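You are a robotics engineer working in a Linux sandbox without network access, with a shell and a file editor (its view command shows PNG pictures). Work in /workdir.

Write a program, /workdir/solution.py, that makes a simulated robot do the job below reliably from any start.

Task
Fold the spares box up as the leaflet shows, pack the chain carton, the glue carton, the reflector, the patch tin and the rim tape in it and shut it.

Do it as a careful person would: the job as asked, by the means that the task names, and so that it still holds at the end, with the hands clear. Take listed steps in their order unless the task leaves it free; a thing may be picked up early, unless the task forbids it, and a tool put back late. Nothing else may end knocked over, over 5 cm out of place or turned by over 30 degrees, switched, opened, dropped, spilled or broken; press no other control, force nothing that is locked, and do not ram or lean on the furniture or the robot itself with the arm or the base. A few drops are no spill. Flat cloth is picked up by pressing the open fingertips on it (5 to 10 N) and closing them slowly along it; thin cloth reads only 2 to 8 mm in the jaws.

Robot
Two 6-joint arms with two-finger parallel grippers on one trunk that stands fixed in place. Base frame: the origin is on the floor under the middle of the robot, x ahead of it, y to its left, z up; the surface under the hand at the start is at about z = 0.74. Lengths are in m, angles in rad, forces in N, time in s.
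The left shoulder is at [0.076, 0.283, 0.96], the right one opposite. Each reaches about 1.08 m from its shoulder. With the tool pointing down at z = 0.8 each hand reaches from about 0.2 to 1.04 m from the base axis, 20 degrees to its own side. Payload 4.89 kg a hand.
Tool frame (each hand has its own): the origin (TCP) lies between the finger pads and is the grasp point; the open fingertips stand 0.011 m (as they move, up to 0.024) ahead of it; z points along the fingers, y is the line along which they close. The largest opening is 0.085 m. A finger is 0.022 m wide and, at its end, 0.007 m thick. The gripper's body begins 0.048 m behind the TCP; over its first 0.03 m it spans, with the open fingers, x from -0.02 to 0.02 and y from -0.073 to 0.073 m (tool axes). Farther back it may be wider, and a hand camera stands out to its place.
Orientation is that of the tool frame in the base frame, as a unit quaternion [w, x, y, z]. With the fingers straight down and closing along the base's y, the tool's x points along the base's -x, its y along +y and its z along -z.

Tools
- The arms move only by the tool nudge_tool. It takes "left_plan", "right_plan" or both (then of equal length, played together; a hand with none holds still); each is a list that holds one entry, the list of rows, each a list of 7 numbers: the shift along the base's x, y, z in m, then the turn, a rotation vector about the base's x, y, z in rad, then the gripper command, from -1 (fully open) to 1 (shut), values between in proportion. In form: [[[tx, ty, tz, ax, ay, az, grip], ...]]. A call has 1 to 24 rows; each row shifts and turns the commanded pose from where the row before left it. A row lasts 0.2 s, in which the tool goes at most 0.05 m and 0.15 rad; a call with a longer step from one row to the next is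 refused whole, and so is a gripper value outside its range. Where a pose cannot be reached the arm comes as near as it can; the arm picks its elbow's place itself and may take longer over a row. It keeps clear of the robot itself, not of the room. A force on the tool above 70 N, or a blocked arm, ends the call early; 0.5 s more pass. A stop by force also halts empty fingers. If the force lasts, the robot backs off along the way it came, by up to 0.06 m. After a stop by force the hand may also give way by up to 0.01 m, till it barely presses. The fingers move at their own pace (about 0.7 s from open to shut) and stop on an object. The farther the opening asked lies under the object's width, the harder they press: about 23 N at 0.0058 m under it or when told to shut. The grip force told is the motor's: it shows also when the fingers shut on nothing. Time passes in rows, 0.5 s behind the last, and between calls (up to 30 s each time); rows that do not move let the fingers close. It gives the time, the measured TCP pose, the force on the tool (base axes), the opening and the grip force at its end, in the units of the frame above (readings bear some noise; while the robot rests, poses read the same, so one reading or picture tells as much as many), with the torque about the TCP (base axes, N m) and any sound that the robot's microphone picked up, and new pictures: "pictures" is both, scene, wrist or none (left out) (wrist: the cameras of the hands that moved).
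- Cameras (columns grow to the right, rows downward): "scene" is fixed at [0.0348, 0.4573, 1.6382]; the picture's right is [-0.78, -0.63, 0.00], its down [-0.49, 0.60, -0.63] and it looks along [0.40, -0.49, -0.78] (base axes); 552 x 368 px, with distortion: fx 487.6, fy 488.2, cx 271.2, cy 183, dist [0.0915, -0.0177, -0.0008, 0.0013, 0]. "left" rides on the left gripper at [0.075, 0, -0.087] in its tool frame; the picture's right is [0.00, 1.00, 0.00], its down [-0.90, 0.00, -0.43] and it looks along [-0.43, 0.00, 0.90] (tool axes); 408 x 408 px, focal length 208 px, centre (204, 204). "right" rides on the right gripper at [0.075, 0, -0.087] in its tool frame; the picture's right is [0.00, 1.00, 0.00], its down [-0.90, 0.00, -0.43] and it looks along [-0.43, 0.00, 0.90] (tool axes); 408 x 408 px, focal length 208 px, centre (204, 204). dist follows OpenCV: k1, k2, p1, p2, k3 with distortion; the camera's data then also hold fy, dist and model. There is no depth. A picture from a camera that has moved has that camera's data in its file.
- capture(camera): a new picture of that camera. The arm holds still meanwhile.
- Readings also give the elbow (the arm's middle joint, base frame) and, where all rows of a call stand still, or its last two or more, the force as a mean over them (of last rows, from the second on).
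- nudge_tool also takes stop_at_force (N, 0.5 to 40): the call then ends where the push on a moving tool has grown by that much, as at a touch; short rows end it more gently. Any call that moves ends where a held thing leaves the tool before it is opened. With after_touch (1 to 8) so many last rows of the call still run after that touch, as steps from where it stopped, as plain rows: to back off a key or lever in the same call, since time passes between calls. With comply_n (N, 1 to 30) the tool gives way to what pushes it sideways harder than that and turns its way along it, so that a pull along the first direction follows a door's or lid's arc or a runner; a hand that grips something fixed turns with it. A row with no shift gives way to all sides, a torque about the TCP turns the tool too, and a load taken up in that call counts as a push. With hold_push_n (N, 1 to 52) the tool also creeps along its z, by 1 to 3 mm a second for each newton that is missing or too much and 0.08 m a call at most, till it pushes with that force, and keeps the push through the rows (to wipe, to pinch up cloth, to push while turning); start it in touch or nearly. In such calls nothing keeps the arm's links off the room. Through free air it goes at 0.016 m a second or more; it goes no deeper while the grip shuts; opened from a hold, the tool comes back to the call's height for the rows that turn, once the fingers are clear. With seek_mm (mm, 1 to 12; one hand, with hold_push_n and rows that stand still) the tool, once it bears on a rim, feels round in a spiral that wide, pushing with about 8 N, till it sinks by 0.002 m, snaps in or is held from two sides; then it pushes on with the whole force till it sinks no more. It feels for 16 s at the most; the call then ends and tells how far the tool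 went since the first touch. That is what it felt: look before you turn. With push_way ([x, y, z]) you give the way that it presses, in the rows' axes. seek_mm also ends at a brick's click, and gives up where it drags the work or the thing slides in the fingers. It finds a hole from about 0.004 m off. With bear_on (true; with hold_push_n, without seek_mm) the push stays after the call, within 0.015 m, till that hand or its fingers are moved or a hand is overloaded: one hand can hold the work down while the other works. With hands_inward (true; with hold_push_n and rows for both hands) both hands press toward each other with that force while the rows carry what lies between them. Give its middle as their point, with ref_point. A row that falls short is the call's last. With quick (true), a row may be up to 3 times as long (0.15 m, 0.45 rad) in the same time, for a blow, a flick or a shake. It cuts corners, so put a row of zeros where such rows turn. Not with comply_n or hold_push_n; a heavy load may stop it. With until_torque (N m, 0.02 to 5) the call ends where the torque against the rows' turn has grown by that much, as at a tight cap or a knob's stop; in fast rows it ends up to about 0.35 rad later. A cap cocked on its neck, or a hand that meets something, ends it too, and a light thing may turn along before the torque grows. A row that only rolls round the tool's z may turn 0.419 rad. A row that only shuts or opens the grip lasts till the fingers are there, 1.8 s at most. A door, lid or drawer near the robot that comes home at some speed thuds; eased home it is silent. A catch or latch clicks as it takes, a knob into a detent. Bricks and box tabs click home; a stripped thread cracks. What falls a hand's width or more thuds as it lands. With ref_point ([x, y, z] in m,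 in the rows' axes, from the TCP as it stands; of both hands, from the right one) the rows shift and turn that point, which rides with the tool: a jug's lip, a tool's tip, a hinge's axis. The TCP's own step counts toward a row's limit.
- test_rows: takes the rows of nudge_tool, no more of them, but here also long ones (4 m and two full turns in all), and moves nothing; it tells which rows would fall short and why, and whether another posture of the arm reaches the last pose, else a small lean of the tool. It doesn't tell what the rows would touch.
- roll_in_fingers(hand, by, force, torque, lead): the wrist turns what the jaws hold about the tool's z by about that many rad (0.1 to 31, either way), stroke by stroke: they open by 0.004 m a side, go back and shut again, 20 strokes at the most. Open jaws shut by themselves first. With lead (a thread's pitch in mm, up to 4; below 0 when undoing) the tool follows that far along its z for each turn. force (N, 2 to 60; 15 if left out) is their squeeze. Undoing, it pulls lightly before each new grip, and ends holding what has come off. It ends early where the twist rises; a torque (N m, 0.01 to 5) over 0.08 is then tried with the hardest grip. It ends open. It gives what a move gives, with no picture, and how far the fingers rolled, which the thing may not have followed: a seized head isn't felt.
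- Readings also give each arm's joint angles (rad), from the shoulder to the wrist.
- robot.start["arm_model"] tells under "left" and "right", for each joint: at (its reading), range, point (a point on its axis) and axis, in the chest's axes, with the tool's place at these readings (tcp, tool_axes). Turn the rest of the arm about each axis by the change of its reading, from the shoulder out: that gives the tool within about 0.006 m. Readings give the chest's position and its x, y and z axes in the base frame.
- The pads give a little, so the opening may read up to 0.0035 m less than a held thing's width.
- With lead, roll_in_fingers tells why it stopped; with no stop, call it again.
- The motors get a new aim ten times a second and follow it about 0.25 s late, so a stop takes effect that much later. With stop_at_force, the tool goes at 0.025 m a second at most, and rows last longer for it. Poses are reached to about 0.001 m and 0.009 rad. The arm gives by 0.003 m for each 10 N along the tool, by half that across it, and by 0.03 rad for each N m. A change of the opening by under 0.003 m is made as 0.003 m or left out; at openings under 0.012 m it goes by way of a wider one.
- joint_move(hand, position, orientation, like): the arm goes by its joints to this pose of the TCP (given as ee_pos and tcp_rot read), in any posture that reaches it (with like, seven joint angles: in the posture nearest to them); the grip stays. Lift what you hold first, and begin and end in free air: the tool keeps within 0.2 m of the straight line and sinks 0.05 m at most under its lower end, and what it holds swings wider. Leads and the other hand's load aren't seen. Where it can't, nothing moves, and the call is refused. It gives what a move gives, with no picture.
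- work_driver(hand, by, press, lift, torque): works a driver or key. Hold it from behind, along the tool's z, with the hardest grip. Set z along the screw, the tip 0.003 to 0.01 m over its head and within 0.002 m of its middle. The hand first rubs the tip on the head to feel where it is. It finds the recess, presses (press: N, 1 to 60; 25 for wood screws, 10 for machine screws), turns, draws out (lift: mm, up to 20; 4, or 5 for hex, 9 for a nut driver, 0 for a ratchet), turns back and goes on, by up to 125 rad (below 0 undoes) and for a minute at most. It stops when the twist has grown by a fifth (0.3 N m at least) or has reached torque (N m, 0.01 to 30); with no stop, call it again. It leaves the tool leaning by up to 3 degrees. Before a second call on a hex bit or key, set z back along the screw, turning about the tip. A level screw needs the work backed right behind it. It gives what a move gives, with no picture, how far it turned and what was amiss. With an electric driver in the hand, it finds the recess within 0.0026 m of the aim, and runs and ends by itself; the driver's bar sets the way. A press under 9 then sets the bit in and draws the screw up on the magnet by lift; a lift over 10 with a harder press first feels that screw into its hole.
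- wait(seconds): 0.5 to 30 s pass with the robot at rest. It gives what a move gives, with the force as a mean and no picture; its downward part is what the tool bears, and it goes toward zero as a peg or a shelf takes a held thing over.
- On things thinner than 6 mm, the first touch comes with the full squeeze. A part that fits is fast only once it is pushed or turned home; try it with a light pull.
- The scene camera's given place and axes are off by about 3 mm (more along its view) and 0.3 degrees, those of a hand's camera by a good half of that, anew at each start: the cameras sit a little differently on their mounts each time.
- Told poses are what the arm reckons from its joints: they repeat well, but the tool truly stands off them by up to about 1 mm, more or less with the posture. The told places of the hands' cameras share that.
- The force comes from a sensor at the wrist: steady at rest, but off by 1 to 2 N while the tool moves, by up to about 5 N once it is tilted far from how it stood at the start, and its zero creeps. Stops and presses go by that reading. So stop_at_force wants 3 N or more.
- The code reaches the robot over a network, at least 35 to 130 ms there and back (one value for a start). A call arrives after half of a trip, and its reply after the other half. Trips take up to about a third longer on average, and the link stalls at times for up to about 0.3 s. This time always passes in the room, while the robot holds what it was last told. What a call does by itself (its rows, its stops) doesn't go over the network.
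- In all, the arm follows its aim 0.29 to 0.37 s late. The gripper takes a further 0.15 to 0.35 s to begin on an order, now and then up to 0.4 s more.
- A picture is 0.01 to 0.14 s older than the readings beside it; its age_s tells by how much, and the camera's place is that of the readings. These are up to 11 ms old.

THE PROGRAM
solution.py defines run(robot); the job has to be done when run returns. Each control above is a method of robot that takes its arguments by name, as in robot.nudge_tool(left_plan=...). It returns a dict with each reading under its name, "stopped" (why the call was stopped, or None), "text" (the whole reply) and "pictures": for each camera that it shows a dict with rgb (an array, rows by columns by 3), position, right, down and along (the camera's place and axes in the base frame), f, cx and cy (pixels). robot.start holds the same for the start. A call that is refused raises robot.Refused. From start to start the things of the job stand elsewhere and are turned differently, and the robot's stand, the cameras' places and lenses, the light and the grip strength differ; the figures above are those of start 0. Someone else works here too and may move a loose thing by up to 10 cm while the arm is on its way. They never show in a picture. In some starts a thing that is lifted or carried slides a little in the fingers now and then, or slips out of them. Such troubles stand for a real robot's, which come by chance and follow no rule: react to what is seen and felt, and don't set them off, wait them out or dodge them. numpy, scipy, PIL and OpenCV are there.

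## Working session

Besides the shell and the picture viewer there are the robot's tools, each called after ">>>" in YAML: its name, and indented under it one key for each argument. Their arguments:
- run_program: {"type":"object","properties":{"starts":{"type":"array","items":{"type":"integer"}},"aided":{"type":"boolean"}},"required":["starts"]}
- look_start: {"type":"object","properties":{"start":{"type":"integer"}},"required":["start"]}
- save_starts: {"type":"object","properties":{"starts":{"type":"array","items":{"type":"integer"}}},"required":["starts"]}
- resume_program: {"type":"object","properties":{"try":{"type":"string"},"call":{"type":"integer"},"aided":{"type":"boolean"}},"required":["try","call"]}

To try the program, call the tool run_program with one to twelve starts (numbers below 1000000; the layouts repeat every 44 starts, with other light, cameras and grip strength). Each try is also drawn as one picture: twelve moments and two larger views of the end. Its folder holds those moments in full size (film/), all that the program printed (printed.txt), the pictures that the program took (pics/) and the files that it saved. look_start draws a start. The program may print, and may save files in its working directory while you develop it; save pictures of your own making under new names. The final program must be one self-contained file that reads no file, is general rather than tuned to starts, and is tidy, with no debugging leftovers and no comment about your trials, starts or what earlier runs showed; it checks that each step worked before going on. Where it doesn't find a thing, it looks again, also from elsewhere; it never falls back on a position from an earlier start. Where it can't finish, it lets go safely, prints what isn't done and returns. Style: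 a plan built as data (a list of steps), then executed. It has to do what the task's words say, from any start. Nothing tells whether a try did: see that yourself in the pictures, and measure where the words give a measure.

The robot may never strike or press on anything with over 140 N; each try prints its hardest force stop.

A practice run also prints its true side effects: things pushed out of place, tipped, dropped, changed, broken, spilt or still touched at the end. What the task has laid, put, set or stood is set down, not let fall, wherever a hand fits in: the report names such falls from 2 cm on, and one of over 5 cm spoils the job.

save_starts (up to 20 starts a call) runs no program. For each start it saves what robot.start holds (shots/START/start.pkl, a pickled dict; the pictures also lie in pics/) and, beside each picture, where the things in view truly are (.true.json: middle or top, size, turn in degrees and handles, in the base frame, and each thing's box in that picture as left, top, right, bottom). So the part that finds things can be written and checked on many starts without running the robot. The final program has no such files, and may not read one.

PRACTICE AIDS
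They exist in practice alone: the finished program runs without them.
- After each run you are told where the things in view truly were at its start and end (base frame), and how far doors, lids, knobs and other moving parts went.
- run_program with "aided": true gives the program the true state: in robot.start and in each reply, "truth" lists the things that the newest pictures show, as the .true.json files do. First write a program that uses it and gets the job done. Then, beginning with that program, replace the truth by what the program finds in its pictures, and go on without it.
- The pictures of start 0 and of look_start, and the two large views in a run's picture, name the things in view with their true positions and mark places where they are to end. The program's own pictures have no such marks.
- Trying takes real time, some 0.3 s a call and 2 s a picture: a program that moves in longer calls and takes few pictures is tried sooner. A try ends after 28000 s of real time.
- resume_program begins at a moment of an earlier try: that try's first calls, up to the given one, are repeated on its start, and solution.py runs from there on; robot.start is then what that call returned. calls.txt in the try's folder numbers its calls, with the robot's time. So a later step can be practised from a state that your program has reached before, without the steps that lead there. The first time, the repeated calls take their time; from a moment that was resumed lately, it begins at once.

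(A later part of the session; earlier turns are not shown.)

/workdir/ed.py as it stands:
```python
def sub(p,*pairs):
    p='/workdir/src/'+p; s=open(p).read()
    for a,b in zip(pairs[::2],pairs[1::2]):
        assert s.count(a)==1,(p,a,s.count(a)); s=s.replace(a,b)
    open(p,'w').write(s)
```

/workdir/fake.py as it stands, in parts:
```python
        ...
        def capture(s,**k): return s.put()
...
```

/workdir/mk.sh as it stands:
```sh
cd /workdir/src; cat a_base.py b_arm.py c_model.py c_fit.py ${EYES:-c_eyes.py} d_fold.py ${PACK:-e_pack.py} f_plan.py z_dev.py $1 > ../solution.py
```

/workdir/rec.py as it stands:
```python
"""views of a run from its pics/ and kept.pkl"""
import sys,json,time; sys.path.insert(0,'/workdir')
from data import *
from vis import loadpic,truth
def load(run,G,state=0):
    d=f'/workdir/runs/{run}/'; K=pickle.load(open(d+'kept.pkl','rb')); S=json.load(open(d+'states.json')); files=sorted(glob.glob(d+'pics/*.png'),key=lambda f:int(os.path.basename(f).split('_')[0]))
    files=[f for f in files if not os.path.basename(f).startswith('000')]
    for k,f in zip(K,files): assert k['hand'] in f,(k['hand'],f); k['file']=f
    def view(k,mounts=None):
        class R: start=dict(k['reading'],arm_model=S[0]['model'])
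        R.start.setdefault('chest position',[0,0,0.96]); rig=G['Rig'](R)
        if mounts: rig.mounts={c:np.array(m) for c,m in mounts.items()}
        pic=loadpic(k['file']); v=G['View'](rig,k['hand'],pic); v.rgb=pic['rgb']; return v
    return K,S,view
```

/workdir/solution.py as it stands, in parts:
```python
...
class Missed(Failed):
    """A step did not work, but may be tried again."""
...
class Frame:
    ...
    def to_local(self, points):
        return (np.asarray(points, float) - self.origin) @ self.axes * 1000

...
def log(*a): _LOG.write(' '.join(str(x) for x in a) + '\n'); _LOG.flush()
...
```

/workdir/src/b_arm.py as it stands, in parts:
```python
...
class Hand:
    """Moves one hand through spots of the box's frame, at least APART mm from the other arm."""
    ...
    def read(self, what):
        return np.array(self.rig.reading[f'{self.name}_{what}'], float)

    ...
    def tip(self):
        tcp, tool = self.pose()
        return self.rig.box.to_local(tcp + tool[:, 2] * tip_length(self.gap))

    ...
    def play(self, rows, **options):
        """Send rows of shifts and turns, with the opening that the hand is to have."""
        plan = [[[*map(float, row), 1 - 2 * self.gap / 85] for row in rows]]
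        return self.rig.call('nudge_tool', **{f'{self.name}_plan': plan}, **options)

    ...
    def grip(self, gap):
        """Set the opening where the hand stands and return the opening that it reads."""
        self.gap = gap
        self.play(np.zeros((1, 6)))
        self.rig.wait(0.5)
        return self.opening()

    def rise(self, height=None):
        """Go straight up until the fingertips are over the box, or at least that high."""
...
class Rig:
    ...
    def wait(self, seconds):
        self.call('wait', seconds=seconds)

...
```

>>> resume_program:
  try: "057_start515"
  call: 329
  aided: true

```text
start 515: the program ran to its end; ended at 756 s after 8 calls; force stops 0; side effects: spares box is still touched; spares box flap is still touched; picture: runs/062_start515/film.png
truly, at the start (base frame, m): spares box middle [0.499, -0.082, 0.741], turned -175.0 degrees; chain carton middle [0.712, 0.32, 0.76], turned -58.0 degrees; spares box inside top [0.499, -0.084, 0.743], turned -175.0 degrees; glue carton middle [0.652, 0.283, 0.759], turned -65.0 degrees; reflector middle [0.574, 0.292, 0.758], turned -56.0 degrees; patch tin middle [0.6, 0.207, 0.758], turned -51.0 degrees; rim tape middle [0.511, 0.244, 0.757], turned -61.0 degrees; spares box left side middle [0.627, -0.072, 0.741], turned to 0.0 degrees (shut 90.0, open 0.0); spares board middle [0.613, 0.266, 0.744], turned -61.0 degrees; spares box back wall middle [0.509, -0.2, 0.741], turned to -0.0 degrees (shut 90.0, open 0.0); spares box front wall middle [0.49, 0.036, 0.741], turned to -0.0 degrees (shut 90.0, open 0.0); spares box left back ear middle [0.636, -0.189, 0.741], turned to 0.0 degrees (shut 90.0, open 0.0); spares box left front ear middle [0.618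, 0.045, 0.741], turned to -0.0 degrees (shut 90.0, open 0.0); spares box wall top middle [0.487, 0.065, 0.741], turned to -0.0 degrees (shut 90.0, open 0.0); spares box right side middle [0.371, -0.092, 0.741], turned to 0.0 degrees (shut 90.0, open 0.0); spares box inner wall middle [0.485, 0.095, 0.741], turned to -0.0 degrees (shut 90.0, open 0.0)
truly, at the end (base frame, m): spares box middle [0.472, -0.018, 0.741], turned 179.0 degrees; chain carton middle [0.712, 0.32, 0.76], turned -58.0 degrees; spares box inside top [0.472, -0.02, 0.743], turned 179.0 degrees; glue carton middle [0.652, 0.283, 0.759], turned -65.0 degrees; reflector middle [0.574, 0.293, 0.758], turned -56.0 degrees; patch tin middle [0.6, 0.208, 0.758], turned -51.0 degrees; spares box lid flap middle [0.466, -0.349, 0.788], turned to 30.2 degrees (shut 90.0, open 0.0); spares box inner wall middle [0.473, 0.067, 0.769], turned to 95.8 degrees (shut 90.0, open 0.0); spares box front wall middle [0.473, 0.074, 0.768], turned to 89.5 degrees (shut 90.0, open 0.0); spares box wall top middle [0.473, 0.071, 0.795], turned to 83.3 degrees (shut 90.0, open 0.0); spares box left side middle [0.574, -0.019, 0.768], turned to 88.9 degrees (shut 90.0, open 0.0); spares box right front ear middle [0.4, 0.072, 0.769], turned to 89.6 degrees (shut 90.0, open 0.0); spares box right side middle [0.37, -0.016, 0.768], turned to 88.9 degrees (shut 90.0, open 0.0); spares box lid middle [0.468, -0.248, 0.757], turned to 10.5 degrees (shut 90.0, open 0.0); spares box left back ear middle [0.543, -0.107, 0.769], turned to 90.4 degrees (shut 90.0, open 0.0); spares box right back ear middle [0.398, -0.105, 0.769], turned to 89.8 degrees (shut 90.0, open 0.0)
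truly, parts that move: spares box left side turns from 90 (shut) to 0 (open) degrees: 0 at the start, 0 to 156 on the way, 88.9 at the end; spares box back wall turns from 90 (shut) to 0 (open) degrees: -0 at the start, -0.1 to 0.2 on the way, 0.1 at the end; spares box front wall turns from 90 (shut) to 0 (open) degrees: -0 at the start, -0.2 to 90.5 on the way, 89.5 at the end; spares box left back ear turns from 90 (shut) to 0 (open) degrees: 0 at the start, -62.5 to 163.4 on the way, 90.4 at the end; spares box left front ear turns from 90 (shut) to 0 (open) degrees: -0 at the start, -62.6 to 162.9 on the way, 89.6 at the end; spares box wall top turns from 90 (shut) to 0 (open) degrees: -0 at the start, -0.4 to 83.5 on the way, 83.3 at the end; spares box right side turns from 90 (shut) to 0 (open) degrees: 0 at the start, 0 to 157.1 on the way, 88.9 at the end; spares box inner wall turns from 90 (shut) to 0 (open) degrees: -0 at the start, -0 to 126 on the way, 95.8 at the end
```

```bash
cd /workdir; cat runs/062_start515/log.txt | tr -s ' ' | cut -c1-400 | grep -v "^ *File\|~~\|Trace"; ls runs/062_start515/pics
```

```text
start L [ 0. -2. 35.] [-29.7 -20.2 9.3] R [-1. -1. -1.] [ -0.1 331.8 46.1] 59.5 arm [222.]
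left iw=96 fw=90 wt=83 ffe=90 fs=89 nfe=90 ns=89 fbe=90 [-0.4 0.5 -0.1]
right [-0.4 0.5 -0.1]
scene l=8 nbe=90 [-0.4 0.5 -0.1]
waited L [ 1. -2. 35.] [-29.7 -20.2 9.3] R [-1. -1. -1.] [ 0.1 331.6 46.2] 59.5 arm [222.]
time: 755.8
left_ee_pos: [0.4859, 0.0026, 0.7675]
left_tcp_rot: [0.004, 0.94, -0.002, 0.342]
left_wrist_force: [-1.1, 1.3, 35.4]
left_mean force: [-0.77, 1.74, 35.25]
left_still pressing with: 35
left_moment: [0.52, -0.35, 0.4]
left_finger_gap: 0.0
left_gripper_force: 20.9
left_joint angles: [0.719, 0.735, 0.0, 2.128, 3.43, 2.002, -2.555]
left_elbow: [0.269, 0.2271, 1.2761]
right_ee_pos: [0.4667, -0.3622, 0.799]
right_tcp_rot: [0.002, 0.007, 0.911, 0.411]
right_wrist_force: [2.8, 5.3, -0.6]
right_mean force: [1.39, 2.58, -0.7]
right_moment: [0.36, 0.22, 0.29]
right_finger_gap: 0.0029
right_gri
gripped L [ 1. -1. 35.] [-29.6 -19.9 9.3] R [-3. -5. -1.] [ 0.1 327.3 43.3] 2.9 arm [223.]
left f=30 [-0.4 0.5 -0.1]
right [-0.4 0.5 -0.1]
scene [-0.4 0.5 -0.1]
 try: carry_out(rig, resume(rig, todo) if 'resume' in globals() else todo); print('The box is done.')
 raise KeyError
KeyError

END t 756 calls 314 look mean [0. 0. 0.] sd [0. 0. 0.] iw=96 fw=90 wt=83 ffe=90 fs=89 nfe=90 ns=89 fbe=90 l=8 nbe=90 f=30
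378_left.json
378_left.png
379_right.json
379_right.png
380_scene.json
380_scene.png
383_left.json
383_left.png
384_right.json
384_right.png
385_scene.json
385_scene.png
```

```bash
cd /workdir; python3 - <<'P'
from ed import sub
sub('b_arm.py','''        self.gap = gap
        self.play(np.zeros((1, 6)))
        self.rig.wait(0.5)
''','''        self.gap = gap
        stopped = self.play(np.zeros((1, 6)))['stopped']
        if stopped and 'left the tool' not in stopped:
            raise Missed(f'the {self.name} hand was stopped: {stopped}')
        self.rig.wait(0.5)
''')
P
cat > tmp/inject.py <<'P'
LAST = 10
_follow = Hand.follow; _DROPS = {}; _RNG = []
def follow(self, tcps, tools, step=40, guard=None):
    rig = self.rig
    if self.carrying and len(tcps) > 5 and step == 40 and self.carrying not in _DROPS:
        if not _RNG: _RNG.append(np.random.default_rng(int(abs(rig.room.board.place[0]) * 1e6)))
        u, f = _RNG[0].random(), _RNG[0].uniform(0.15, 1.0); _DROPS[self.carrying] = 1
        if u < 0.7:
            k = int(f * len(tcps)) + 1; _follow(self, tcps[:k], tools[:k]); g = self.gap; name = self.carrying; tip = self.tip()
            self.grip(min(85, g + 20)); self.grip(g); T = {}
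            for c in (self.name, 'scene'): T.update({t['name']: t for t in rig.robot.capture(camera=c)['truth']})
            t = T.get(name)
            log('  DROP', name, f'f={f:.2f} tip', tip.round(), t and (rig.box.to_local(t['centre']).round(), round((t['yaw'] - np.degrees(rig.box.place[2])) % 180), 'board', rig.room.board.to_local(t['centre'])[:2].round()))
            raise Missed(f'the {name} slipped out of the fingers')
    return _follow(self, tcps, tools, step, guard)
Hand.follow = follow
P
sh mk.sh /workdir/tmp/inject.py; python3 -c "exec(open('solution.py').read().replace(\"open('log.txt', 'w')\",'None'))"; sed -n '/^def load/,/return K/p' rec.py | head -5; sed -i "s/T.update({t\['name'\]: t for t in rig.robot.capture(camera=c)\['truth'\]})/T.update({t['name']: t for t in rig.call('capture', camera=c)['truth']})/" tmp/inject.py; sh mk.sh /workdir/tmp/inject.py; tail -8 solution.py | cut -c1-160
```

```text
def load(run,G,state=0):
    d=f'/workdir/runs/{run}/'; K=pickle.load(open(d+'kept.pkl','rb')); S=json.load(open(d+'states.json')); files=sorted(glob.glob(d+'pics/*.png'),key=lambda f:int(os.path.basename(f).split('_')[0]))
    files=[f for f in files if not os.path.basename(f).startswith('000')]
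    for k,f in zip(K,files): assert k['hand'] in f,(k['hand'],f); k['file']=f
    def view(k,mounts=None):
            k = int(f * len(tcps)) + 1; _follow(self, tcps[:k], tools[:k]); g = self.gap; name = self.carrying; tip = self.tip()
            self.grip(min(85, g + 20)); self.grip(g); T = {}
            for c in (self.name, 'scene'): T.update({t['name']: t for t in rig.call('capture', camera=c)['truth']})
            t = T.get(name)
            log('  DROP', name, f'f={f:.2f} tip', tip.round(), t and (rig.box.to_local(t['centre']).round(), round((t['yaw'] - np.degrees(rig.box.place[2])) % 1
            raise Missed(f'the {name} slipped out of the fingers')
    return _follow(self, tcps, tools, step, guard)
Hand.follow = follow
```

>>> run_program:
  starts: [524,525,527,493,510,514,488,490,494,496,498,500]
  aided: true

```text
start 524: the program ran to its end; ended at 825 s after 343 calls; force stops 0; side effects: none; picture: runs/063_start524/film.png
truly, at the start (base frame, m): spares box middle [0.566, -0.248, 0.741], turned 177.0 degrees; chain carton middle [0.616, 0.261, 0.76], turned -15.0 degrees; spares box inside top [0.566, -0.249, 0.743], turned 177.0 degrees; glue carton middle [0.599, 0.193, 0.759], turned -22.0 degrees; reflector middle [0.535, 0.146, 0.758], turned -13.0 degrees; patch tin middle [0.613, 0.103, 0.758], turned -8.0 degrees; rim tape middle [0.523, 0.068, 0.757], turned -18.0 degrees; box leaflet middle [0.841, -0.271, 0.873], turned -93.0 degrees; spares box left side middle [0.694, -0.255, 0.741], turned to 0.0 degrees (shut 90.0, open 0.0); spares box left front ear middle [0.701, -0.138, 0.741], turned to -0.0 degrees (shut 90.0, open 0.0); spares box left back ear middle [0.687, -0.373, 0.741], turned to 0.0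 degrees (shut 90.0, open 0.0); spares box front wall middle [0.573, -0.13, 0.741], turned to -0.0 degrees (shut 90.0, open 0.0); spares box back wall middle [0.559, -0.366, 0.741], turned to -0.0 degrees (shut 90.0, open 0.0); spares box wall top middle [0.575, -0.1, 0.741], turned to -0.0 degrees (shut 90.0, open 0.0); spares box inner wall middle [0.577, -0.07, 0.741], turned to -0.0 degrees (shut 90.0, open 0.0); spares board middle [0.582, 0.154, 0.744], turned -18.0 degrees
truly, at the end (base frame, m): spares box middle [0.529, -0.252, 0.741], turned 162.0 degrees; chain carton middle [0.52, -0.123, 0.783], turned -93.0 degrees; spares box inside top [0.528, -0.254, 0.743], turned 162.0 degrees; glue carton middle [0.599, 0.193, 0.759], turned -22.0 degrees; reflector middle [0.535, 0.146, 0.758], turned -13.0 degrees; patch tin middle [0.613, 0.103, 0.758], turned -8.0 degrees; rim tape middle [0.523, 0.068, 0.757], turned -18.0 degrees; spares box lid flap middle [0.428, -0.56, 0.828], turned to 9.4 degrees (shut 90.0, open 0.0); spares box right lid wing middle [0.346, -0.432, 0.786], turned to 0.0 degrees (shut 90.0, open 0.0); spares box lid middle [0.459, -0.465, 0.784], turned to 9.8 degrees (shut 90.0, open 0.0); spares box left lid wing middle [0.57, -0.505, 0.786], turned to 0.2 degrees (shut 90.0, open 0.0); spares board middle [0.582, 0.154, 0.744], turned -18.0 degrees; spares box right back ear middle [0.432, -0.313, 0.768], turned to 91.0 degrees (shut 90.0, open 0.0); spares box back wall middle [0.492, -0.364, 0.747], turned to 11.8 degrees (shut 90.0, open 0.0)
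truly, parts that move: spares box left side turns from 90 (shut) to 0 (open) degrees: 0 at the start, 0 to 156.5 on the way, 89 at the end; spares box left front ear turns from 90 (shut) to 0 (open) degrees: -0 at the start, -64.1 to 162.3 on the way, 89.6 at the end; spares box left back ear turns from 90 (shut) to 0 (open) degrees: 0 at the start, -64 to 163.8 on the way, 91.4 at the end; spares box front wall turns from 90 (shut) to 0 (open) degrees: -0 at the start, -0 to 90.6 on the way, 89.5 at the end; spares box back wall turns from 90 (shut) to 0 (open) degrees: -0 at the start, -0.1 to 89.9 on the way, 11.8 at the end; spares box wall top turns from 90 (shut) to 0 (open) degrees: -0 at the start, -0 to 86.7 on the way, 86.4 at the end; spares box inner wall turns from 90 (shut) to 0 (open) degrees: -0 at the start, -0 to 125.6 on the way, 92.8 at the end; spares box right lid wing turns from 90 (shut) to 0 (open) degrees: 0 at the start, 0 to 0 on the way, 0 at the end
Trying again, as the chain carton slipped out of the fingers.
Stopped, as no hand gets near enough to pack the chain carton. Not done: pack the chain carton; pack the glue carton; pack the reflector; pack the patch tin; pack the rim tape; fold the far wing up; fold the near wing up; fold the flap up; lift the lid; shut the lid

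start 525: the program ran to its end; ended at 959 s after 443 calls; force stops 0; side effects: spares reflector was dropped, not set down; reflector was let fall 7 cm into its place; picture: runs/063_start525/film.png
truly, at the start (base frame, m): spares box middle [0.507, -0.269, 0.741], turned -179.0 degrees; chain carton middle [0.646, 0.181, 0.76], turned -58.0 degrees; spares box inside top [0.507, -0.271, 0.743], turned -179.0 degrees; glue carton middle [0.587, 0.144, 0.759], turned -65.0 degrees; reflector middle [0.509, 0.154, 0.758], turned -56.0 degrees; patch tin middle [0.535, 0.069, 0.758], turned -51.0 degrees; rim tape middle [0.446, 0.106, 0.757], turned -61.0 degrees; spares board middle [0.548, 0.128, 0.744], turned -61.0 degrees; spares box front wall middle [0.506, -0.151, 0.741], turned to -0.0 degrees (shut 90.0, open 0.0); spares box wall top middle [0.505, -0.121, 0.741], turned to -0.0 degrees (shut 90.0, open 0.0); spares box inner wall middle [0.505, -0.092, 0.741], turned to -0.0 degrees (shut 90.0, open 0.0); spares box left front ear middle [0.634, -0.15, 0.741], turned to -0.0 degrees (shut 90.0, open 0.0); spares box left side middle [0.636, -0.267, 0.741], turned to 0.0 degrees (shut 90.0, open 0.0); spares box right front ear middle [0.378, -0.154, 0.741], turned to -0.0 degrees (shut 90.0, open 0.0); spares box right side middle [0.379, -0.271, 0.741], turned to 0.0 degrees (shut 90.0, open 0.0); box leaflet middle [0.796, -0.271, 0.873], turned -80.0 degrees
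truly, at the end (base frame, m): spares box middle [0.506, -0.269, 0.741], turned -180.0 degrees; chain carton middle [0.464, -0.246, 0.754], turned -89.0 degrees; spares box inside top [0.506, -0.271, 0.743], turned -180.0 degrees; glue carton middle [0.548, -0.277, 0.753], turned -179.0 degrees; reflector middle [0.637, -0.114, 0.749], turned -172.0 degrees; patch tin middle [0.535, 0.069, 0.758], turned -51.0 degrees; rim tape middle [0.446, 0.106, 0.757], turned -61.0 degrees; spares box lid flap middle [0.508, -0.594, 0.825], turned to 9.1 degrees (shut 90.0, open 0.0); spares box right lid wing middle [0.39, -0.498, 0.784], turned to 0.2 degrees (shut 90.0, open 0.0); spares box lid middle [0.507, -0.494, 0.783], turned to 9.6 degrees (shut 90.0, open 0.0); spares box right back ear middle [0.434, -0.358, 0.768], turned to 90.7 degrees (shut 90.0, open 0.0); spares board middle [0.548, 0.128, 0.744], turned -61.0 degrees; spares box back wall middle [0.507, -0.387, 0.747], turned to 11.3 degrees (shut 90.0, open 0.0); spares box left lid wing middle [0.625, -0.496, 0.784], turned to 0.1 degrees (shut 90.0, open 0.0)
truly, parts that move: spares box front wall turns from 90 (shut) to 0 (open) degrees: -0 at the start, -0.1 to 90.5 on the way, 89.5 at the end; spares box wall top turns from 90 (shut) to 0 (open) degrees: -0 at the start, -0.2 to 86 on the way, 85.5 at the end; spares box inner wall turns from 90 (shut) to 0 (open) degrees: -0 at the start, -0 to 127.9 on the way, 93.7 at the end; spares box left front ear turns from 90 (shut) to 0 (open) degrees: -0 at the start, -65.8 to 164.8 on the way, 89.6 at the end; spares box left side turns from 90 (shut) to 0 (open) degrees: 0 at the start, 0 to 157 on the way, 89 at the end; spares box right front ear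 turns from 90 (shut) to 0 (open) degrees: -0 at the start, -73.1 to 163.4 on the way, 89.6 at the end; spares box right side turns from 90 (shut) to 0 (open) degrees: 0 at the start, 0 to 159.3 on the way, 89 at the end; spares box right lid wing turns from 90 (shut) to 0 (open) degrees: 0 at the start, 0 to 0.2 on the way, 0.2 at the end
Trying again, as the chain carton slipped out of the fingers.
Trying again, as the glue carton slipped out of the fingers.
Trying again, as the reflector is not between the fingers.
Trying again, as the reflector slipped out of the fingers.
Stopped, as no hand gets near enough to pack the reflector. Not done: pack the reflector; pack the patch tin; pack the rim tape; fold the far wing up; fold the near wing up; fold the flap up; lift the lid; shut the lid

start 527: the program ran to its end; ended at 1157 s after 511 calls; force stops 0; side effects: none; picture: runs/063_start527/film.png
truly, at the start (base frame, m): spares box middle [0.431, -0.101, 0.741], turned 165.0 degrees; chain carton middle [0.581, 0.376, 0.76], turned -46.0 degrees; spares box inside top [0.43, -0.103, 0.743], turned 165.0 degrees; glue carton middle [0.531, 0.327, 0.759], turned -53.0 degrees; reflector middle [0.452, 0.319, 0.758], turned -44.0 degrees; patch tin middle [0.496, 0.242, 0.758], turned -39.0 degrees; rim tape middle [0.401, 0.259, 0.757], turned -49.0 degrees; spares box left front ear middle [0.584, -0.02, 0.741], turned to -0.0 degrees (shut 90.0, open 0.0); box leaflet middle [0.75, -0.128, 0.873], turned -92.0 degrees; spares box left side middle [0.555, -0.134, 0.741], turned to 0.0 degrees (shut 90.0, open 0.0); spares box front wall middle [0.461, 0.013, 0.741], turned to -0.0 degrees (shut 90.0, open 0.0); spares box wall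 top middle [0.468, 0.042, 0.741], turned to -0.0 degrees (shut 90.0, open 0.0); spares box inner wall middle [0.475, 0.07, 0.741], turned to -0.0 degrees (shut 90.0, open 0.0); spares board middle [0.496, 0.302, 0.744], turned -49.0 degrees; spares box left back ear middle [0.525, -0.247, 0.741], turned to 0.0 degrees (shut 90.0, open 0.0); spares box back wall middle [0.401, -0.216, 0.741], turned to -0.0 degrees (shut 90.0, open 0.0)
truly, at the end (base frame, m): spares box middle [0.465, 0.018, 0.741], turned -170.0 degrees; chain carton middle [0.419, 0.036, 0.754], turned -79.0 degrees; spares box inside top [0.465, 0.016, 0.743], turned -170.0 degrees; glue carton middle [0.508, 0.015, 0.756], turned -171.0 degrees; reflector middle [0.5, 0.065, 0.752], turned -80.0 degrees; patch tin middle [0.379, 0.078, 0.789], turned 16.0 degrees; rim tape middle [0.401, 0.259, 0.757], turned -49.0 degrees; spares board middle [0.496, 0.302, 0.744], turned -49.0 degrees; spares box lid flap middle [0.518, -0.296, 0.84], turned to 9.3 degrees (shut 90.0, open 0.0); spares box wall top middle [0.45, 0.105, 0.795], turned to 85.5 degrees (shut 90.0, open 0.0)
truly, parts that move: spares box left front ear turns from 90 (shut) to 0 (open) degrees: -0 at the start, -61.5 to 162.9 on the way, 89.6 at the end; spares box left side turns from 90 (shut) to 0 (open) degrees: 0 at the start, 0 to 155.7 on the way, 89.1 at the end; spares box front wall turns from 90 (shut) to 0 (open) degrees: -0 at the start, -0.1 to 90.7 on the way, 89.5 at the end; spares box wall top turns from 90 (shut) to 0 (open) degrees: -0 at the start, -0.2 to 88.1 on the way, 85.5 at the end; spares box inner wall turns from 90 (shut) to 0 (open) degrees: -0 at the start, -0 to 123 on the way, 93.7 at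 the end; spares box left back ear turns from 90 (shut) to 0 (open) degrees: 0 at the start, -61.5 to 162.3 on the way, 90.7 at the end; spares box back wall turns from 90 (shut) to 0 (open) degrees: -0 at the start, -0.1 to 89.2 on the way, 14.1 at the end; spares box right front ear turns from 90 (shut) to 0 (open) degrees: -0 at the start, -68.2 to 164 on the way, 89.6 at the end
Trying again, as the chain carton slipped out of the fingers.
Trying again, as the glue carton slipped out of the fingers.
Trying again, as the patch tin slipped out of the fingers.
Trying again, as the fingers do not get round the patch tin.
Trying again, as the patch tin slipped out of the fingers.
Trying again, as the patch tin is not between the fingers.
Stopped, as the patch tin is not between the fingers. Not done: pack the patch tin; pack the rim tape; fold the far wing up; fold the near wing up; fold the flap up; lift the lid; shut the lid

start 493: the program ran to its end; ended at 988 s after 446 calls; force stops 0; side effects: none; picture: runs/063_start493/film.png
truly, at the start (base frame, m): spares box middle [0.425, -0.044, 0.741], turned 175.0 degrees; chain carton middle [0.591, 0.396, 0.76], turned 23.0 degrees; spares box inside top [0.425, -0.045, 0.743], turned 175.0 degrees; glue carton middle [0.618, 0.331, 0.759], turned 16.0 degrees; reflector middle [0.596, 0.255, 0.758], turned 25.0 degrees; patch tin middle [0.684, 0.267, 0.758], turned 30.0 degrees; rim tape middle [0.633, 0.186, 0.757], turned 20.0 degrees; spares box left side middle [0.553, -0.055, 0.741], turned to 0.0 degrees (shut 90.0, open 0.0); spares box left front ear middle [0.564, 0.062, 0.741], turned to -0.0 degrees (shut 90.0, open 0.0); spares box left back ear middle [0.542, -0.172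, 0.741], turned to 0.0 degrees (shut 90.0, open 0.0); spares box front wall middle [0.436, 0.074, 0.741], turned to -0.0 degrees (shut 90.0, open 0.0); spares board middle [0.628, 0.29, 0.744], turned 20.0 degrees; spares box wall top middle [0.439, 0.104, 0.741], turned to -0.0 degrees (shut 90.0, open 0.0); box leaflet middle [0.799, -0.179, 0.873], turned -90.0 degrees; spares box inner wall middle [0.442, 0.133, 0.741], turned to -0.0 degrees (shut 90.0, open 0.0); spares box back wall middle [0.415, -0.161, 0.741], turned to -0.0 degrees (shut 90.0, open 0.0)
truly, at the end (base frame, m): spares box middle [0.424, -0.045, 0.741], turned 176.0 degrees; chain carton middle [0.386, -0.016, 0.754], turned -94.0 degrees; spares box inside top [0.424, -0.046, 0.743], turned 176.0 degrees; glue carton middle [0.466, -0.058, 0.753], turned -5.0 degrees; reflector middle [0.47, -0.005, 0.752], turned 85.0 degrees; patch tin middle [0.383, -0.097, 0.752], turned -97.0 degrees; rim tape middle [0.458, -0.101, 0.751], turned -162.0 degrees; spares box lid flap middle [0.399, -0.369, 0.823], turned to 8.5 degrees (shut 90.0, open 0.0); spares box right lid wing middle [0.289, -0.263, 0.784], turned to 0.2 degrees (shut 90.0, open 0.0); spares box lid middle [0.407, -0.269, 0.782], turned to 9.3 degrees (shut 90.0, open 0.0)
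truly, parts that move: spares box left side turns from 90 (shut) to 0 (open) degrees: 0 at the start, 0 to 155.9 on the way, 89 at the end; spares box left front ear turns from 90 (shut) to 0 (open) degrees: -0 at the start, -62.3 to 163.8 on the way, 89.6 at the end; spares box left back ear turns from 90 (shut) to 0 (open) degrees: 0 at the start, -62.3 to 164.3 on the way, 91.1 at the end; spares box front wall turns from 90 (shut) to 0 (open) degrees: -0 at the start, -0.1 to 90.6 on the way, 89.5 at the end; spares box wall top turns from 90 (shut) to 0 (open) degrees: -0 at the start, -0 to 86.7 on the way, 85.7 at the end; spares box inner wall turns from 90 (shut) to 0 (open) degrees: -0 at the start, -0 to 127.8 on the way, 93.5 at the end; spares box back wall turns from 90 (shut) to 0 (open) degrees: -0 at the start, -0.1 to 86.9 on the way, 11.3 at the end; spares box lid flap turns from 90 (shut) to 0 (open) degrees: 0 at the start, -0.9 to 29.9 on the way, 8.5 at the end
Trying again, as the chain carton slipped out of the fingers.
Trying again, as the glue carton slipped out of the fingers.
Stopped, as LAST. Not done: fold the far wing up; fold the near wing up; fold the flap up; lift the lid; shut the lid

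start 510: the program ran to its end; ended at 839 s after 347 calls; force stops 0; side effects: spares chain was dropped, not set down; chain carton was let fall 7 cm into its place; picture: runs/063_start510/film.png
truly, at the start (base frame, m): spares box middle [0.458, -0.136, 0.741], turned -174.0 degrees; chain carton middle [0.686, 0.212, 0.76], turned -95.0 degrees; spares box inside top [0.458, -0.138, 0.743], turned -174.0 degrees; glue carton middle [0.617, 0.217, 0.759], turned -102.0 degrees; reflector middle [0.56, 0.272, 0.758], turned -93.0 degrees; patch tin middle [0.53, 0.188, 0.758], turned -88.0 degrees; rim tape middle [0.481, 0.271, 0.757], turned -98.0 degrees; box leaflet middle [0.732, -0.11, 0.873], turned -85.0 degrees; spares box left side middle [0.585, -0.122, 0.741], turned to 0.0 degrees (shut 90.0, open 0.0); spares box left back ear middle [0.598, -0.239, 0.741], turned to 0.0 degrees (shut 90.0, open 0.0); spares box left front ear middle [0.572, -0.006, 0.741], turned to -0.0 degrees (shut 90.0, open 0.0); spares box back wall middle [0.47, -0.254, 0.741], turned to -0.0 degrees (shut 90.0, open 0.0); spares box front wall middle [0.445, -0.019, 0.741], turned to -0.0 degrees (shut 90.0, open 0.0); spares board middle [0.576, 0.227, 0.744], turned -98.0 degrees; spares box wall top middle [0.442, 0.011, 0.741], turned to -0.0 degrees (shut 90.0, open 0.0); spares box inner wall middle [0.438, 0.04, 0.741], turned to -0.0 degrees (shut 90.0, open 0.0)
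truly, at the end (base frame, m): spares box middle [0.456, -0.025, 0.741], turned 170.0 degrees; chain carton middle [0.545, 0.1, 0.751], turned 0.0 degrees; spares box inside top [0.455, -0.027, 0.743], turned 170.0 degrees; glue carton middle [0.617, 0.217, 0.759], turned -102.0 degrees; reflector middle [0.56, 0.272, 0.758], turned -93.0 degrees; patch tin middle [0.53, 0.188, 0.758], turned -88.0 degrees; rim tape middle [0.481, 0.271, 0.757], turned -98.0 degrees; spares box lid flap middle [0.401, -0.346, 0.822], turned to 9.7 degrees (shut 90.0, open 0.0); spares board middle [0.576, 0.227, 0.744], turned -98.0 degrees; spares box wall top middle [0.47, 0.062, 0.795], turned to 87.6 degrees (shut 90.0, open 0.0); spares box front wall middle [0.471, 0.065, 0.768], turned to 89.5 degrees (shut 90.0, open 0.0); spares box inner wall middle [0.47, 0.058, 0.769], turned to 91.7 degrees (shut 90.0, open 0.0)
truly, parts that move: spares box left side turns from 90 (shut) to 0 (open) degrees: 0 at the start, 0 to 156.1 on the way, 89.1 at the end; spares box left back ear turns from 90 (shut) to 0 (open) degrees: 0 at the start, -62.7 to 163.5 on the way, 91.3 at the end; spares box left front ear turns from 90 (shut) to 0 (open) degrees: -0 at the start, -62.8 to 163.5 on the way, 89.6 at the end; spares box back wall turns from 90 (shut) to 0 (open) degrees: -0 at the start, -0.2 to 89.5 on the way, 11 at the end; spares box front wall turns from 90 (shut) to 0 (open) degrees: -0 at the start, -0.1 to 90.6 on the way, 89.5 at the end; spares box wall top turns from 90 (shut) to 0 (open) degrees: -0 at the start, -0 to 87.8 on the way, 87.6 at the end; spares box inner wall turns from 90 (shut) to 0 (open) degrees: -0 at the start, -0 to 126.7 on the way, 91.7 at the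 end; spares box right side turns from 90 (shut) to 0 (open) degrees: 0 at the start, 0 to 158.4 on the way, 89.6 at the end
Trying again, as the chain carton slipped out of the fingers.
Stopped, as no hand gets near enough to pack the chain carton. Not done: pack the chain carton; pack the glue carton; pack the reflector; pack the patch tin; pack the rim tape; fold the far wing up; fold the near wing up; fold the flap up; lift the lid; shut the lid

start 514: the program ran to its end; ended at 1055 s after 468 calls; force stops 0; side effects: none; picture: runs/063_start514/film.png
truly, at the start (base frame, m): spares box middle [0.458, 0.007, 0.741], turned 171.0 degrees; chain carton middle [0.753, 0.317, 0.76], turned -89.0 degrees; spares box inside top [0.457, 0.005, 0.743], turned 171.0 degrees; glue carton middle [0.683, 0.315, 0.759], turned -96.0 degrees; reflector middle [0.62, 0.363, 0.758], turned -87.0 degrees; patch tin middle [0.599, 0.277, 0.758], turned -82.0 degrees; rim tape middle [0.542, 0.354, 0.757], turned -92.0 degrees; spares box left side middle [0.584, -0.014, 0.741], turned to 0.0 degrees (shut 90.0, open 0.0); box leaflet middle [0.761, -0.074, 0.873], turned -94.0 degrees; spares box left front ear middle [0.603, 0.102, 0.741], turned to -0.0 degrees (shut 90.0, open 0.0); spares box left back ear middle [0.565, -0.13, 0.741], turned to 0.0 degrees (shut 90.0, open 0.0); spares box front wall middle [0.477, 0.124, 0.741], turned to -0.0 degrees (shut 90.0, open 0.0); spares box back wall middle [0.438, -0.11, 0.741], turned to -0.0 degrees (shut 90.0, open 0.0); spares box wall top middle [0.481, 0.153, 0.741], turned to -0.0 degrees (shut 90.0, open 0.0); spares board middle [0.641, 0.32, 0.744], turned -92.0 degrees; spares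 box inner wall middle [0.486, 0.182, 0.741], turned to 0.0 degrees (shut 90.0, open 0.0)
truly, at the end (base frame, m): spares box middle [0.455, 0.008, 0.741], turned 172.0 degrees; chain carton middle [0.42, 0.041, 0.754], turned 81.0 degrees; spares box inside top [0.455, 0.007, 0.743], turned 172.0 degrees; glue carton middle [0.497, -0.008, 0.753], turned 172.0 degrees; reflector middle [0.504, 0.045, 0.752], turned -98.0 degrees; patch tin middle [0.411, -0.037, 0.752], turned 8.0 degrees; rim tape middle [0.485, -0.049, 0.751], turned -95.0 degrees; spares box lid flap middle [0.407, -0.313, 0.823], turned to 9.0 degrees (shut 90.0, open 0.0)
truly, parts that move: spares box left side turns from 90 (shut) to 0 (open) degrees: 0 at the start, 0 to 156 on the way, 89 at the end; spares box left front ear turns from 90 (shut) to 0 (open) degrees: -0 at the start, -62.5 to 165 on the way, 89.6 at the end; spares box left back ear turns from 90 (shut) to 0 (open) degrees: 0 at the start, -62.4 to 163.9 on the way, 91.3 at the end; spares box front wall turns from 90 (shut) to 0 (open) degrees: -0 at the start, -0.1 to 90.5 on the way, 89.5 at the end; spares box back wall turns from 90 (shut) to 0 (open) degrees: -0 at the start, -0.1 to 89.2 on the way, 11.4 at the end; spares box wall top turns from 90 (shut) to 0 (open) degrees: -0 at the start, -0.1 to 86.8 on the way, 86.6 at the end; spares box inner wall turns from 90 (shut) to 0 (open) degrees: 0 at the start, 0 to 123.5 on the way, 92.6 at the end; spares box right side turns from 90 (shut) to 0 (open) degrees: 0 at the start, 0 to 158.1 on the way, 89 at the end
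Trying again, as the chain carton slipped out of the fingers.
Trying again, as the chain carton is not between the fingers.
Trying again, as the patch tin slipped out of the fingers.
Stopped, as LAST. Not done: fold the far wing up; fold the near wing up; fold the flap up; lift the lid; shut the lid

start 488: the program ran to its end; ended at 951 s after 429 calls; force stops 0; side effects: reflector was let fall 4 cm into its place; picture: runs/063_start488/film.png
truly, at the start (base frame, m): spares box middle [0.466, -0.292, 0.741], turned -165.0 degrees; chain carton middle [0.472, 0.116, 0.76], turned 96.0 degrees; spares box inside top [0.466, -0.294, 0.743], turned -165.0 degrees; glue carton middle [0.541, 0.124, 0.759], turned 89.0 degrees; reflector middle [0.608, 0.082, 0.758], turned 98.0 degrees; patch tin middle [0.621, 0.17, 0.758], turned 103.0 degrees; rim tape middle [0.685, 0.098, 0.757], turned 93.0 degrees; box leaflet middle [0.766, -0.275, 0.873], turned -86.0 degrees; spares box left back ear middle [0.621, -0.371, 0.741], turned to 0.0 degrees (shut 90.0, open 0.0); spares box left side middle [0.59, -0.258, 0.741], turned to 0.0 degrees (shut 90.0, open 0.0); spares box back wall middle [0.498, -0.406, 0.741], turned to -0.0 degrees (shut 90.0, open 0.0); spares board middle [0.584, 0.123, 0.744], turned 93.0 degrees; spares box left lid wing middle [0.642, -0.487, 0.741], turned to 0.0 degrees (shut 90.0, open 0.0); spares box left front ear middle [0.558, -0.145, 0.741], turned to -0.0 degrees (shut 90.0, open 0.0); spares box lid middle [0.528, -0.515, 0.741], turned to 0.0 degrees (shut 90.0, open 0.0); spares box front wall middle [0.435, -0.178, 0.741], turned to -0.0 degrees (shut 90.0, open 0.0)
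truly, at the end (base frame, m): spares box middle [0.494, -0.232, 0.741], turned -173.0 degrees; chain carton middle [0.452, -0.214, 0.754], turned 97.0 degrees; spares box inside top [0.494, -0.234, 0.743], turned -173.0 degrees; glue carton middle [0.537, -0.236, 0.753], turned 7.0 degrees; reflector middle [0.537, -0.168, 0.774], turned 98.0 degrees; patch tin middle [0.621, 0.17, 0.758], turned 103.0 degrees; rim tape middle [0.685, 0.098, 0.757], turned 93.0 degrees; spares box right lid wing middle [0.407, -0.474, 0.784], turned to 0.2 degrees (shut 90.0, open 0.0); spares box lid flap middle [0.536, -0.554, 0.824], turned to 9.2 degrees (shut 90.0, open 0.0); spares box lid middle [0.523, -0.455, 0.782], turned to 9.3 degrees (shut 90.0, open 0.0); spares board middle [0.584, 0.123, 0.744], turned 93.0 degrees; spares box right back ear middle [0.434, -0.329, 0.768], turned to 91.0 degrees (shut 90.0, open 0.0)
truly, parts that move: spares box left back ear turns from 90 (shut) to 0 (open) degrees: 0 at the start, -68 to 162.9 on the way, 90.7 at the end; spares box left side turns from 90 (shut) to 0 (open) degrees: 0 at the start, 0 to 157.7 on the way, 89.1 at the end; spares box back wall turns from 90 (shut) to 0 (open) degrees: -0 at the start, -0.1 to 89.3 on the way, 11.2 at the end; spares box left lid wing turns from 90 (shut) to 0 (open) degrees: 0 at the start, 0 to 0.1 on the way, 0.1 at the end; spares box left front ear turns from 90 (shut) to 0 (open) degrees: -0 at the start, -68.1 to 163 on the way, 89.6 at the end; spares box lid turns from 90 (shut) to 0 (open) degrees: 0 at the start, -0.1 to 9.3 on the way, 9.3 at the end; spares box front wall turns from 90 (shut) to 0 (open) degrees: -0 at the start, -0.1 to 90.6 on the way, 89.5 at the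 end; spares box wall top turns from 90 (shut) to 0 (open) degrees: -0 at the start, -0.2 to 88.7 on the way, 87.4 at the end
Trying again, as the glue carton slipped out of the fingers.
Trying again, as the reflector slipped out of the fingers.
Stopped, as no hand gets near enough to pack the reflector. Not done: pack the reflector; pack the patch tin; pack the rim tape; fold the far wing up; fold the near wing up; fold the flap up; lift the lid; shut the lid

start 490: the program ran to its end; ended at 1036 s after 474 calls; force stops 0; side effects: spares reflector was dropped, not set down; reflector was let fall 8 cm into its place; picture: runs/063_start490/film.png
truly, at the start (base frame, m): spares box middle [0.383, -0.193, 0.741], turned 170.0 degrees; chain carton middle [0.423, 0.305, 0.76], turned 3.0 degrees; spares box inside top [0.382, -0.195, 0.743], turned 170.0 degrees; glue carton middle [0.426, 0.235, 0.759], turned -4.0 degrees; reflector middle [0.38, 0.171, 0.758], turned 5.0 degrees; patch tin middle [0.467, 0.152, 0.758], turned 10.0 degrees; rim tape middle [0.392, 0.093, 0.757], turned 0.0 degrees; box leaflet middle [0.688, -0.221, 0.873], turned -81.0 degrees; spares box left front ear middle [0.529, -0.099, 0.741], turned to -0.0 degrees (shut 90.0, open 0.0); spares box left side middle [0.509, -0.215, 0.741], turned to 0.0 degrees (shut 90.0, open 0.0); spares board middle [0.422, 0.193, 0.744], turned 0.0 degrees; spares box left back ear middle [0.488, -0.331, 0.741], turned to 0.0 degrees (shut 90.0, open 0.0); spares box front wall middle [0.403, -0.076, 0.741], turned to -0.0 degrees (shut 90.0, open 0.0); spares box wall top middle [0.408, -0.047, 0.741], turned to -0.0 degrees (shut 90.0, open 0.0); inner tube box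 middle [0.69, 0.55, 0.692], turned -97.0 degrees; spares box inner wall middle [0.413, -0.018, 0.741], turned to -0.0 degrees (shut 90.0, open 0.0)
truly, at the end (base frame, m): spares box middle [0.468, -0.373, 0.741], turned -166.0 degrees; chain carton middle [0.423, -0.358, 0.754], turned 103.0 degrees; spares box inside top [0.468, -0.375, 0.743], turned -166.0 degrees; glue carton middle [0.513, -0.371, 0.753], turned -167.0 degrees; reflector middle [0.409, -0.033, 0.749], turned 1.0 degrees; rim tape middle [0.392, 0.093, 0.757], turned 0.0 degrees; spares box right lid wing middle [0.407, -0.623, 0.783], turned to 0.2 degrees (shut 90.0, open 0.0); spares box right back ear middle [0.418, -0.476, 0.768], turned to 90.4 degrees (shut 90.0, open 0.0); spares box lid flap middle [0.544, -0.69, 0.822], turned to 9.6 degrees (shut 90.0, open 0.0); spares box lid middle [0.52, -0.592, 0.781], turned to 9.3 degrees (shut 90.0, open 0.0); spares box right side middle [0.369, -0.397, 0.768], turned to 89.1 degrees (shut 90.0, open 0.0); spares box back wall middle [0.495, -0.488, 0.747], turned to 10.8 degrees (shut 90.0, open 0.0); spares box left back ear middle [0.558, -0.442, 0.768], turned to 90.8 degrees (shut 90.0, open 0.0); spares board middle [0.422, 0.193, 0.744], turned 0.0 degrees; spares box right front ear middle [0.376, -0.304, 0.768], turned to 89.6 degrees (shut 90.0, open 0.0); spares box wall top middle [0.447, -0.287, 0.795], turned to 86.4 degrees (shut 90.0, open 0.0)
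truly, parts that move: spares box left front ear turns from 90 (shut) to 0 (open) degrees: -0 at the start, -68.1 to 164.4 on the way, 89.6 at the end; spares box left side turns from 90 (shut) to 0 (open) degrees: 0 at the start, 0 to 157.7 on the way, 90.2 at the end; spares box left back ear turns from 90 (shut) to 0 (open) degrees: 0 at the start, -68.1 to 162.8 on the way, 90.8 at the end; spares box front wall turns from 90 (shut) to 0 (open) degrees: -0 at the start, -0.1 to 90.5 on the way, 89.5 at the end; spares box wall top turns from 90 (shut) to 0 (open) degrees: -0 at the start, -0.3 to 86.8 on the way, 86.4 at the end; spares box inner wall turns from 90 (shut) to 0 (open) degrees: -0 at the start, -0 to 124.8 on the way, 92.9 at the end; spares box back wall turns from 90 (shut) to 0 (open) degrees: -0 at the start, -0.1 to 89.5 on the way, 10.8 at the end; spares box lid flap turns from 90 (shut) to 0 (open) degrees: 0 at the start, 0 to 29.9 on the way, 9.6 at the end
Trying again, as the chain carton slipped out of the fingers.
Stopped, as the reflector is nowhere to be seen. Not done: pack the reflector; pack the patch tin; pack the rim tape; fold the far wing up; fold the near wing up; fold the flap up; lift the lid; shut the lid

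start 494: the program ran to its end; ended at 1185 s after 538 calls; force stops 0; side effects: none; picture: runs/063_start494/film.png
truly, at the start (base frame, m): spares box middle [0.396, -0.201, 0.741], turned 169.0 degrees; chain carton middle [0.433, 0.185, 0.76], turned 58.0 degrees; spares box inside top [0.396, -0.203, 0.743], turned 169.0 degrees; glue carton middle [0.492, 0.148, 0.759], turned 51.0 degrees; reflector middle [0.518, 0.074, 0.758], turned 60.0 degrees; patch tin middle [0.583, 0.135, 0.758], turned 65.0 degrees; rim tape middle [0.589, 0.039, 0.757], turned 55.0 degrees; box leaflet middle [0.687, -0.267, 0.873], turned -86.0 degrees; spares board middle [0.524, 0.121, 0.744], turned 55.0 degrees; spares box left side middle [0.522, -0.226, 0.741], turned to 0.0 degrees (shut 90.0, open 0.0); spares box left front ear middle [0.545, -0.111, 0.741], turned to -0.0 degrees (shut 90.0, open 0.0); spares box front wall middle [0.419, -0.085, 0.741], turned to -0.0 degrees (shut 90.0, open 0.0); spares box wall top middle [0.425, -0.056, 0.741], turned to -0.0 degrees (shut 90.0, open 0.0); spares box left back ear middle [0.499, -0.341, 0.741], turned to 0.0 degrees (shut 90.0, open 0.0); spares box inner wall middle [0.431, -0.027, 0.741], turned to -0.0 degrees (shut 90.0, open 0.0); spares box back wall middle [0.373, -0.317, 0.741], turned to -0.0 degrees (shut 90.0, open 0.0)
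truly, at the end (base frame, m): spares box middle [0.468, -0.412, 0.741], turned -168.0 degrees; chain carton middle [0.425, -0.397, 0.754], turned 102.0 degrees; spares box inside top [0.468, -0.414, 0.743], turned -168.0 degrees; glue carton middle [0.512, -0.414, 0.753], turned 12.0 degrees; reflector middle [0.5, -0.363, 0.752], turned 102.0 degrees; patch tin middle [0.441, -0.471, 0.752], turned -58.0 degrees; rim tape middle [0.517, -0.458, 0.751], turned -128.0 degrees; spares box right lid wing middle [0.399, -0.659, 0.784], turned to 0.1 degrees (shut 90.0, open 0.0); spares box right back ear middle [0.415, -0.513, 0.768], turned to 90.4 degrees (shut 90.0, open 0.0); spares box right side middle [0.369, -0.433, 0.768], turned to 90.8 degrees (shut 90.0, open 0.0); spares box lid middle [0.514, -0.632, 0.783], turned to 9.4 degrees (shut 90.0, open 0.0); spares box lid flap middle [0.534, -0.73, 0.824], turned to 9.7 degrees (shut 90.0, open 0.0); spares box back wall middle [0.492, -0.527, 0.747], turned to 11.3 degrees (shut 90.0, open 0.0); spares box right front ear middle [0.379, -0.34, 0.768], turned to 89.6 degrees (shut 90.0, open 0.0); spares box left back ear middle [0.556, -0.483, 0.768], turned to 91.8 degrees (shut 90.0, open 0.0); spares box wall top middle [0.449, -0.325, 0.795], turned to 84.8 degrees (shut 90.0, open 0.0)
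truly, parts that move: spares box left side turns from 90 (shut) to 0 (open) degrees: 0 at the start, 0 to 156.7 on the way, 90.9 at the end; spares box left front ear turns from 90 (shut) to 0 (open) degrees: -0 at the start, -64.7 to 163.7 on the way, 89.6 at the end; spares box front wall turns from 90 (shut) to 0 (open) degrees: -0 at the start, -0.1 to 90.6 on the way, 89.5 at the end; spares box wall top turns from 90 (shut) to 0 (open) degrees: -0 at the start, -0.2 to 86.4 on the way, 84.8 at the end; spares box left back ear turns from 90 (shut) to 0 (open) degrees: 0 at the start, -64.7 to 165.4 on the way, 91.8 at the end; spares box inner wall turns from 90 (shut) to 0 (open) degrees: -0 at the start, -0 to 135 on the way, 94.4 at the end; spares box back wall turns from 90 (shut) to 0 (open) degrees: -0 at the start, -0.1 to 89.5 on the way, 11.3 at the end; spares box lid flap turns from 90 (shut) to 0 (open) degrees: 0 at the start, 0 to 30.6 on the way, 9.7 at the end
Trying again, as the reflector is not between the fingers.
Trying again, as the patch tin slipped out of the fingers.
Trying again, as the rim tape slipped out of the fingers.
Stopped, as LAST. Not done: fold the far wing up; fold the near wing up; fold the flap up; lift the lid; shut the lid

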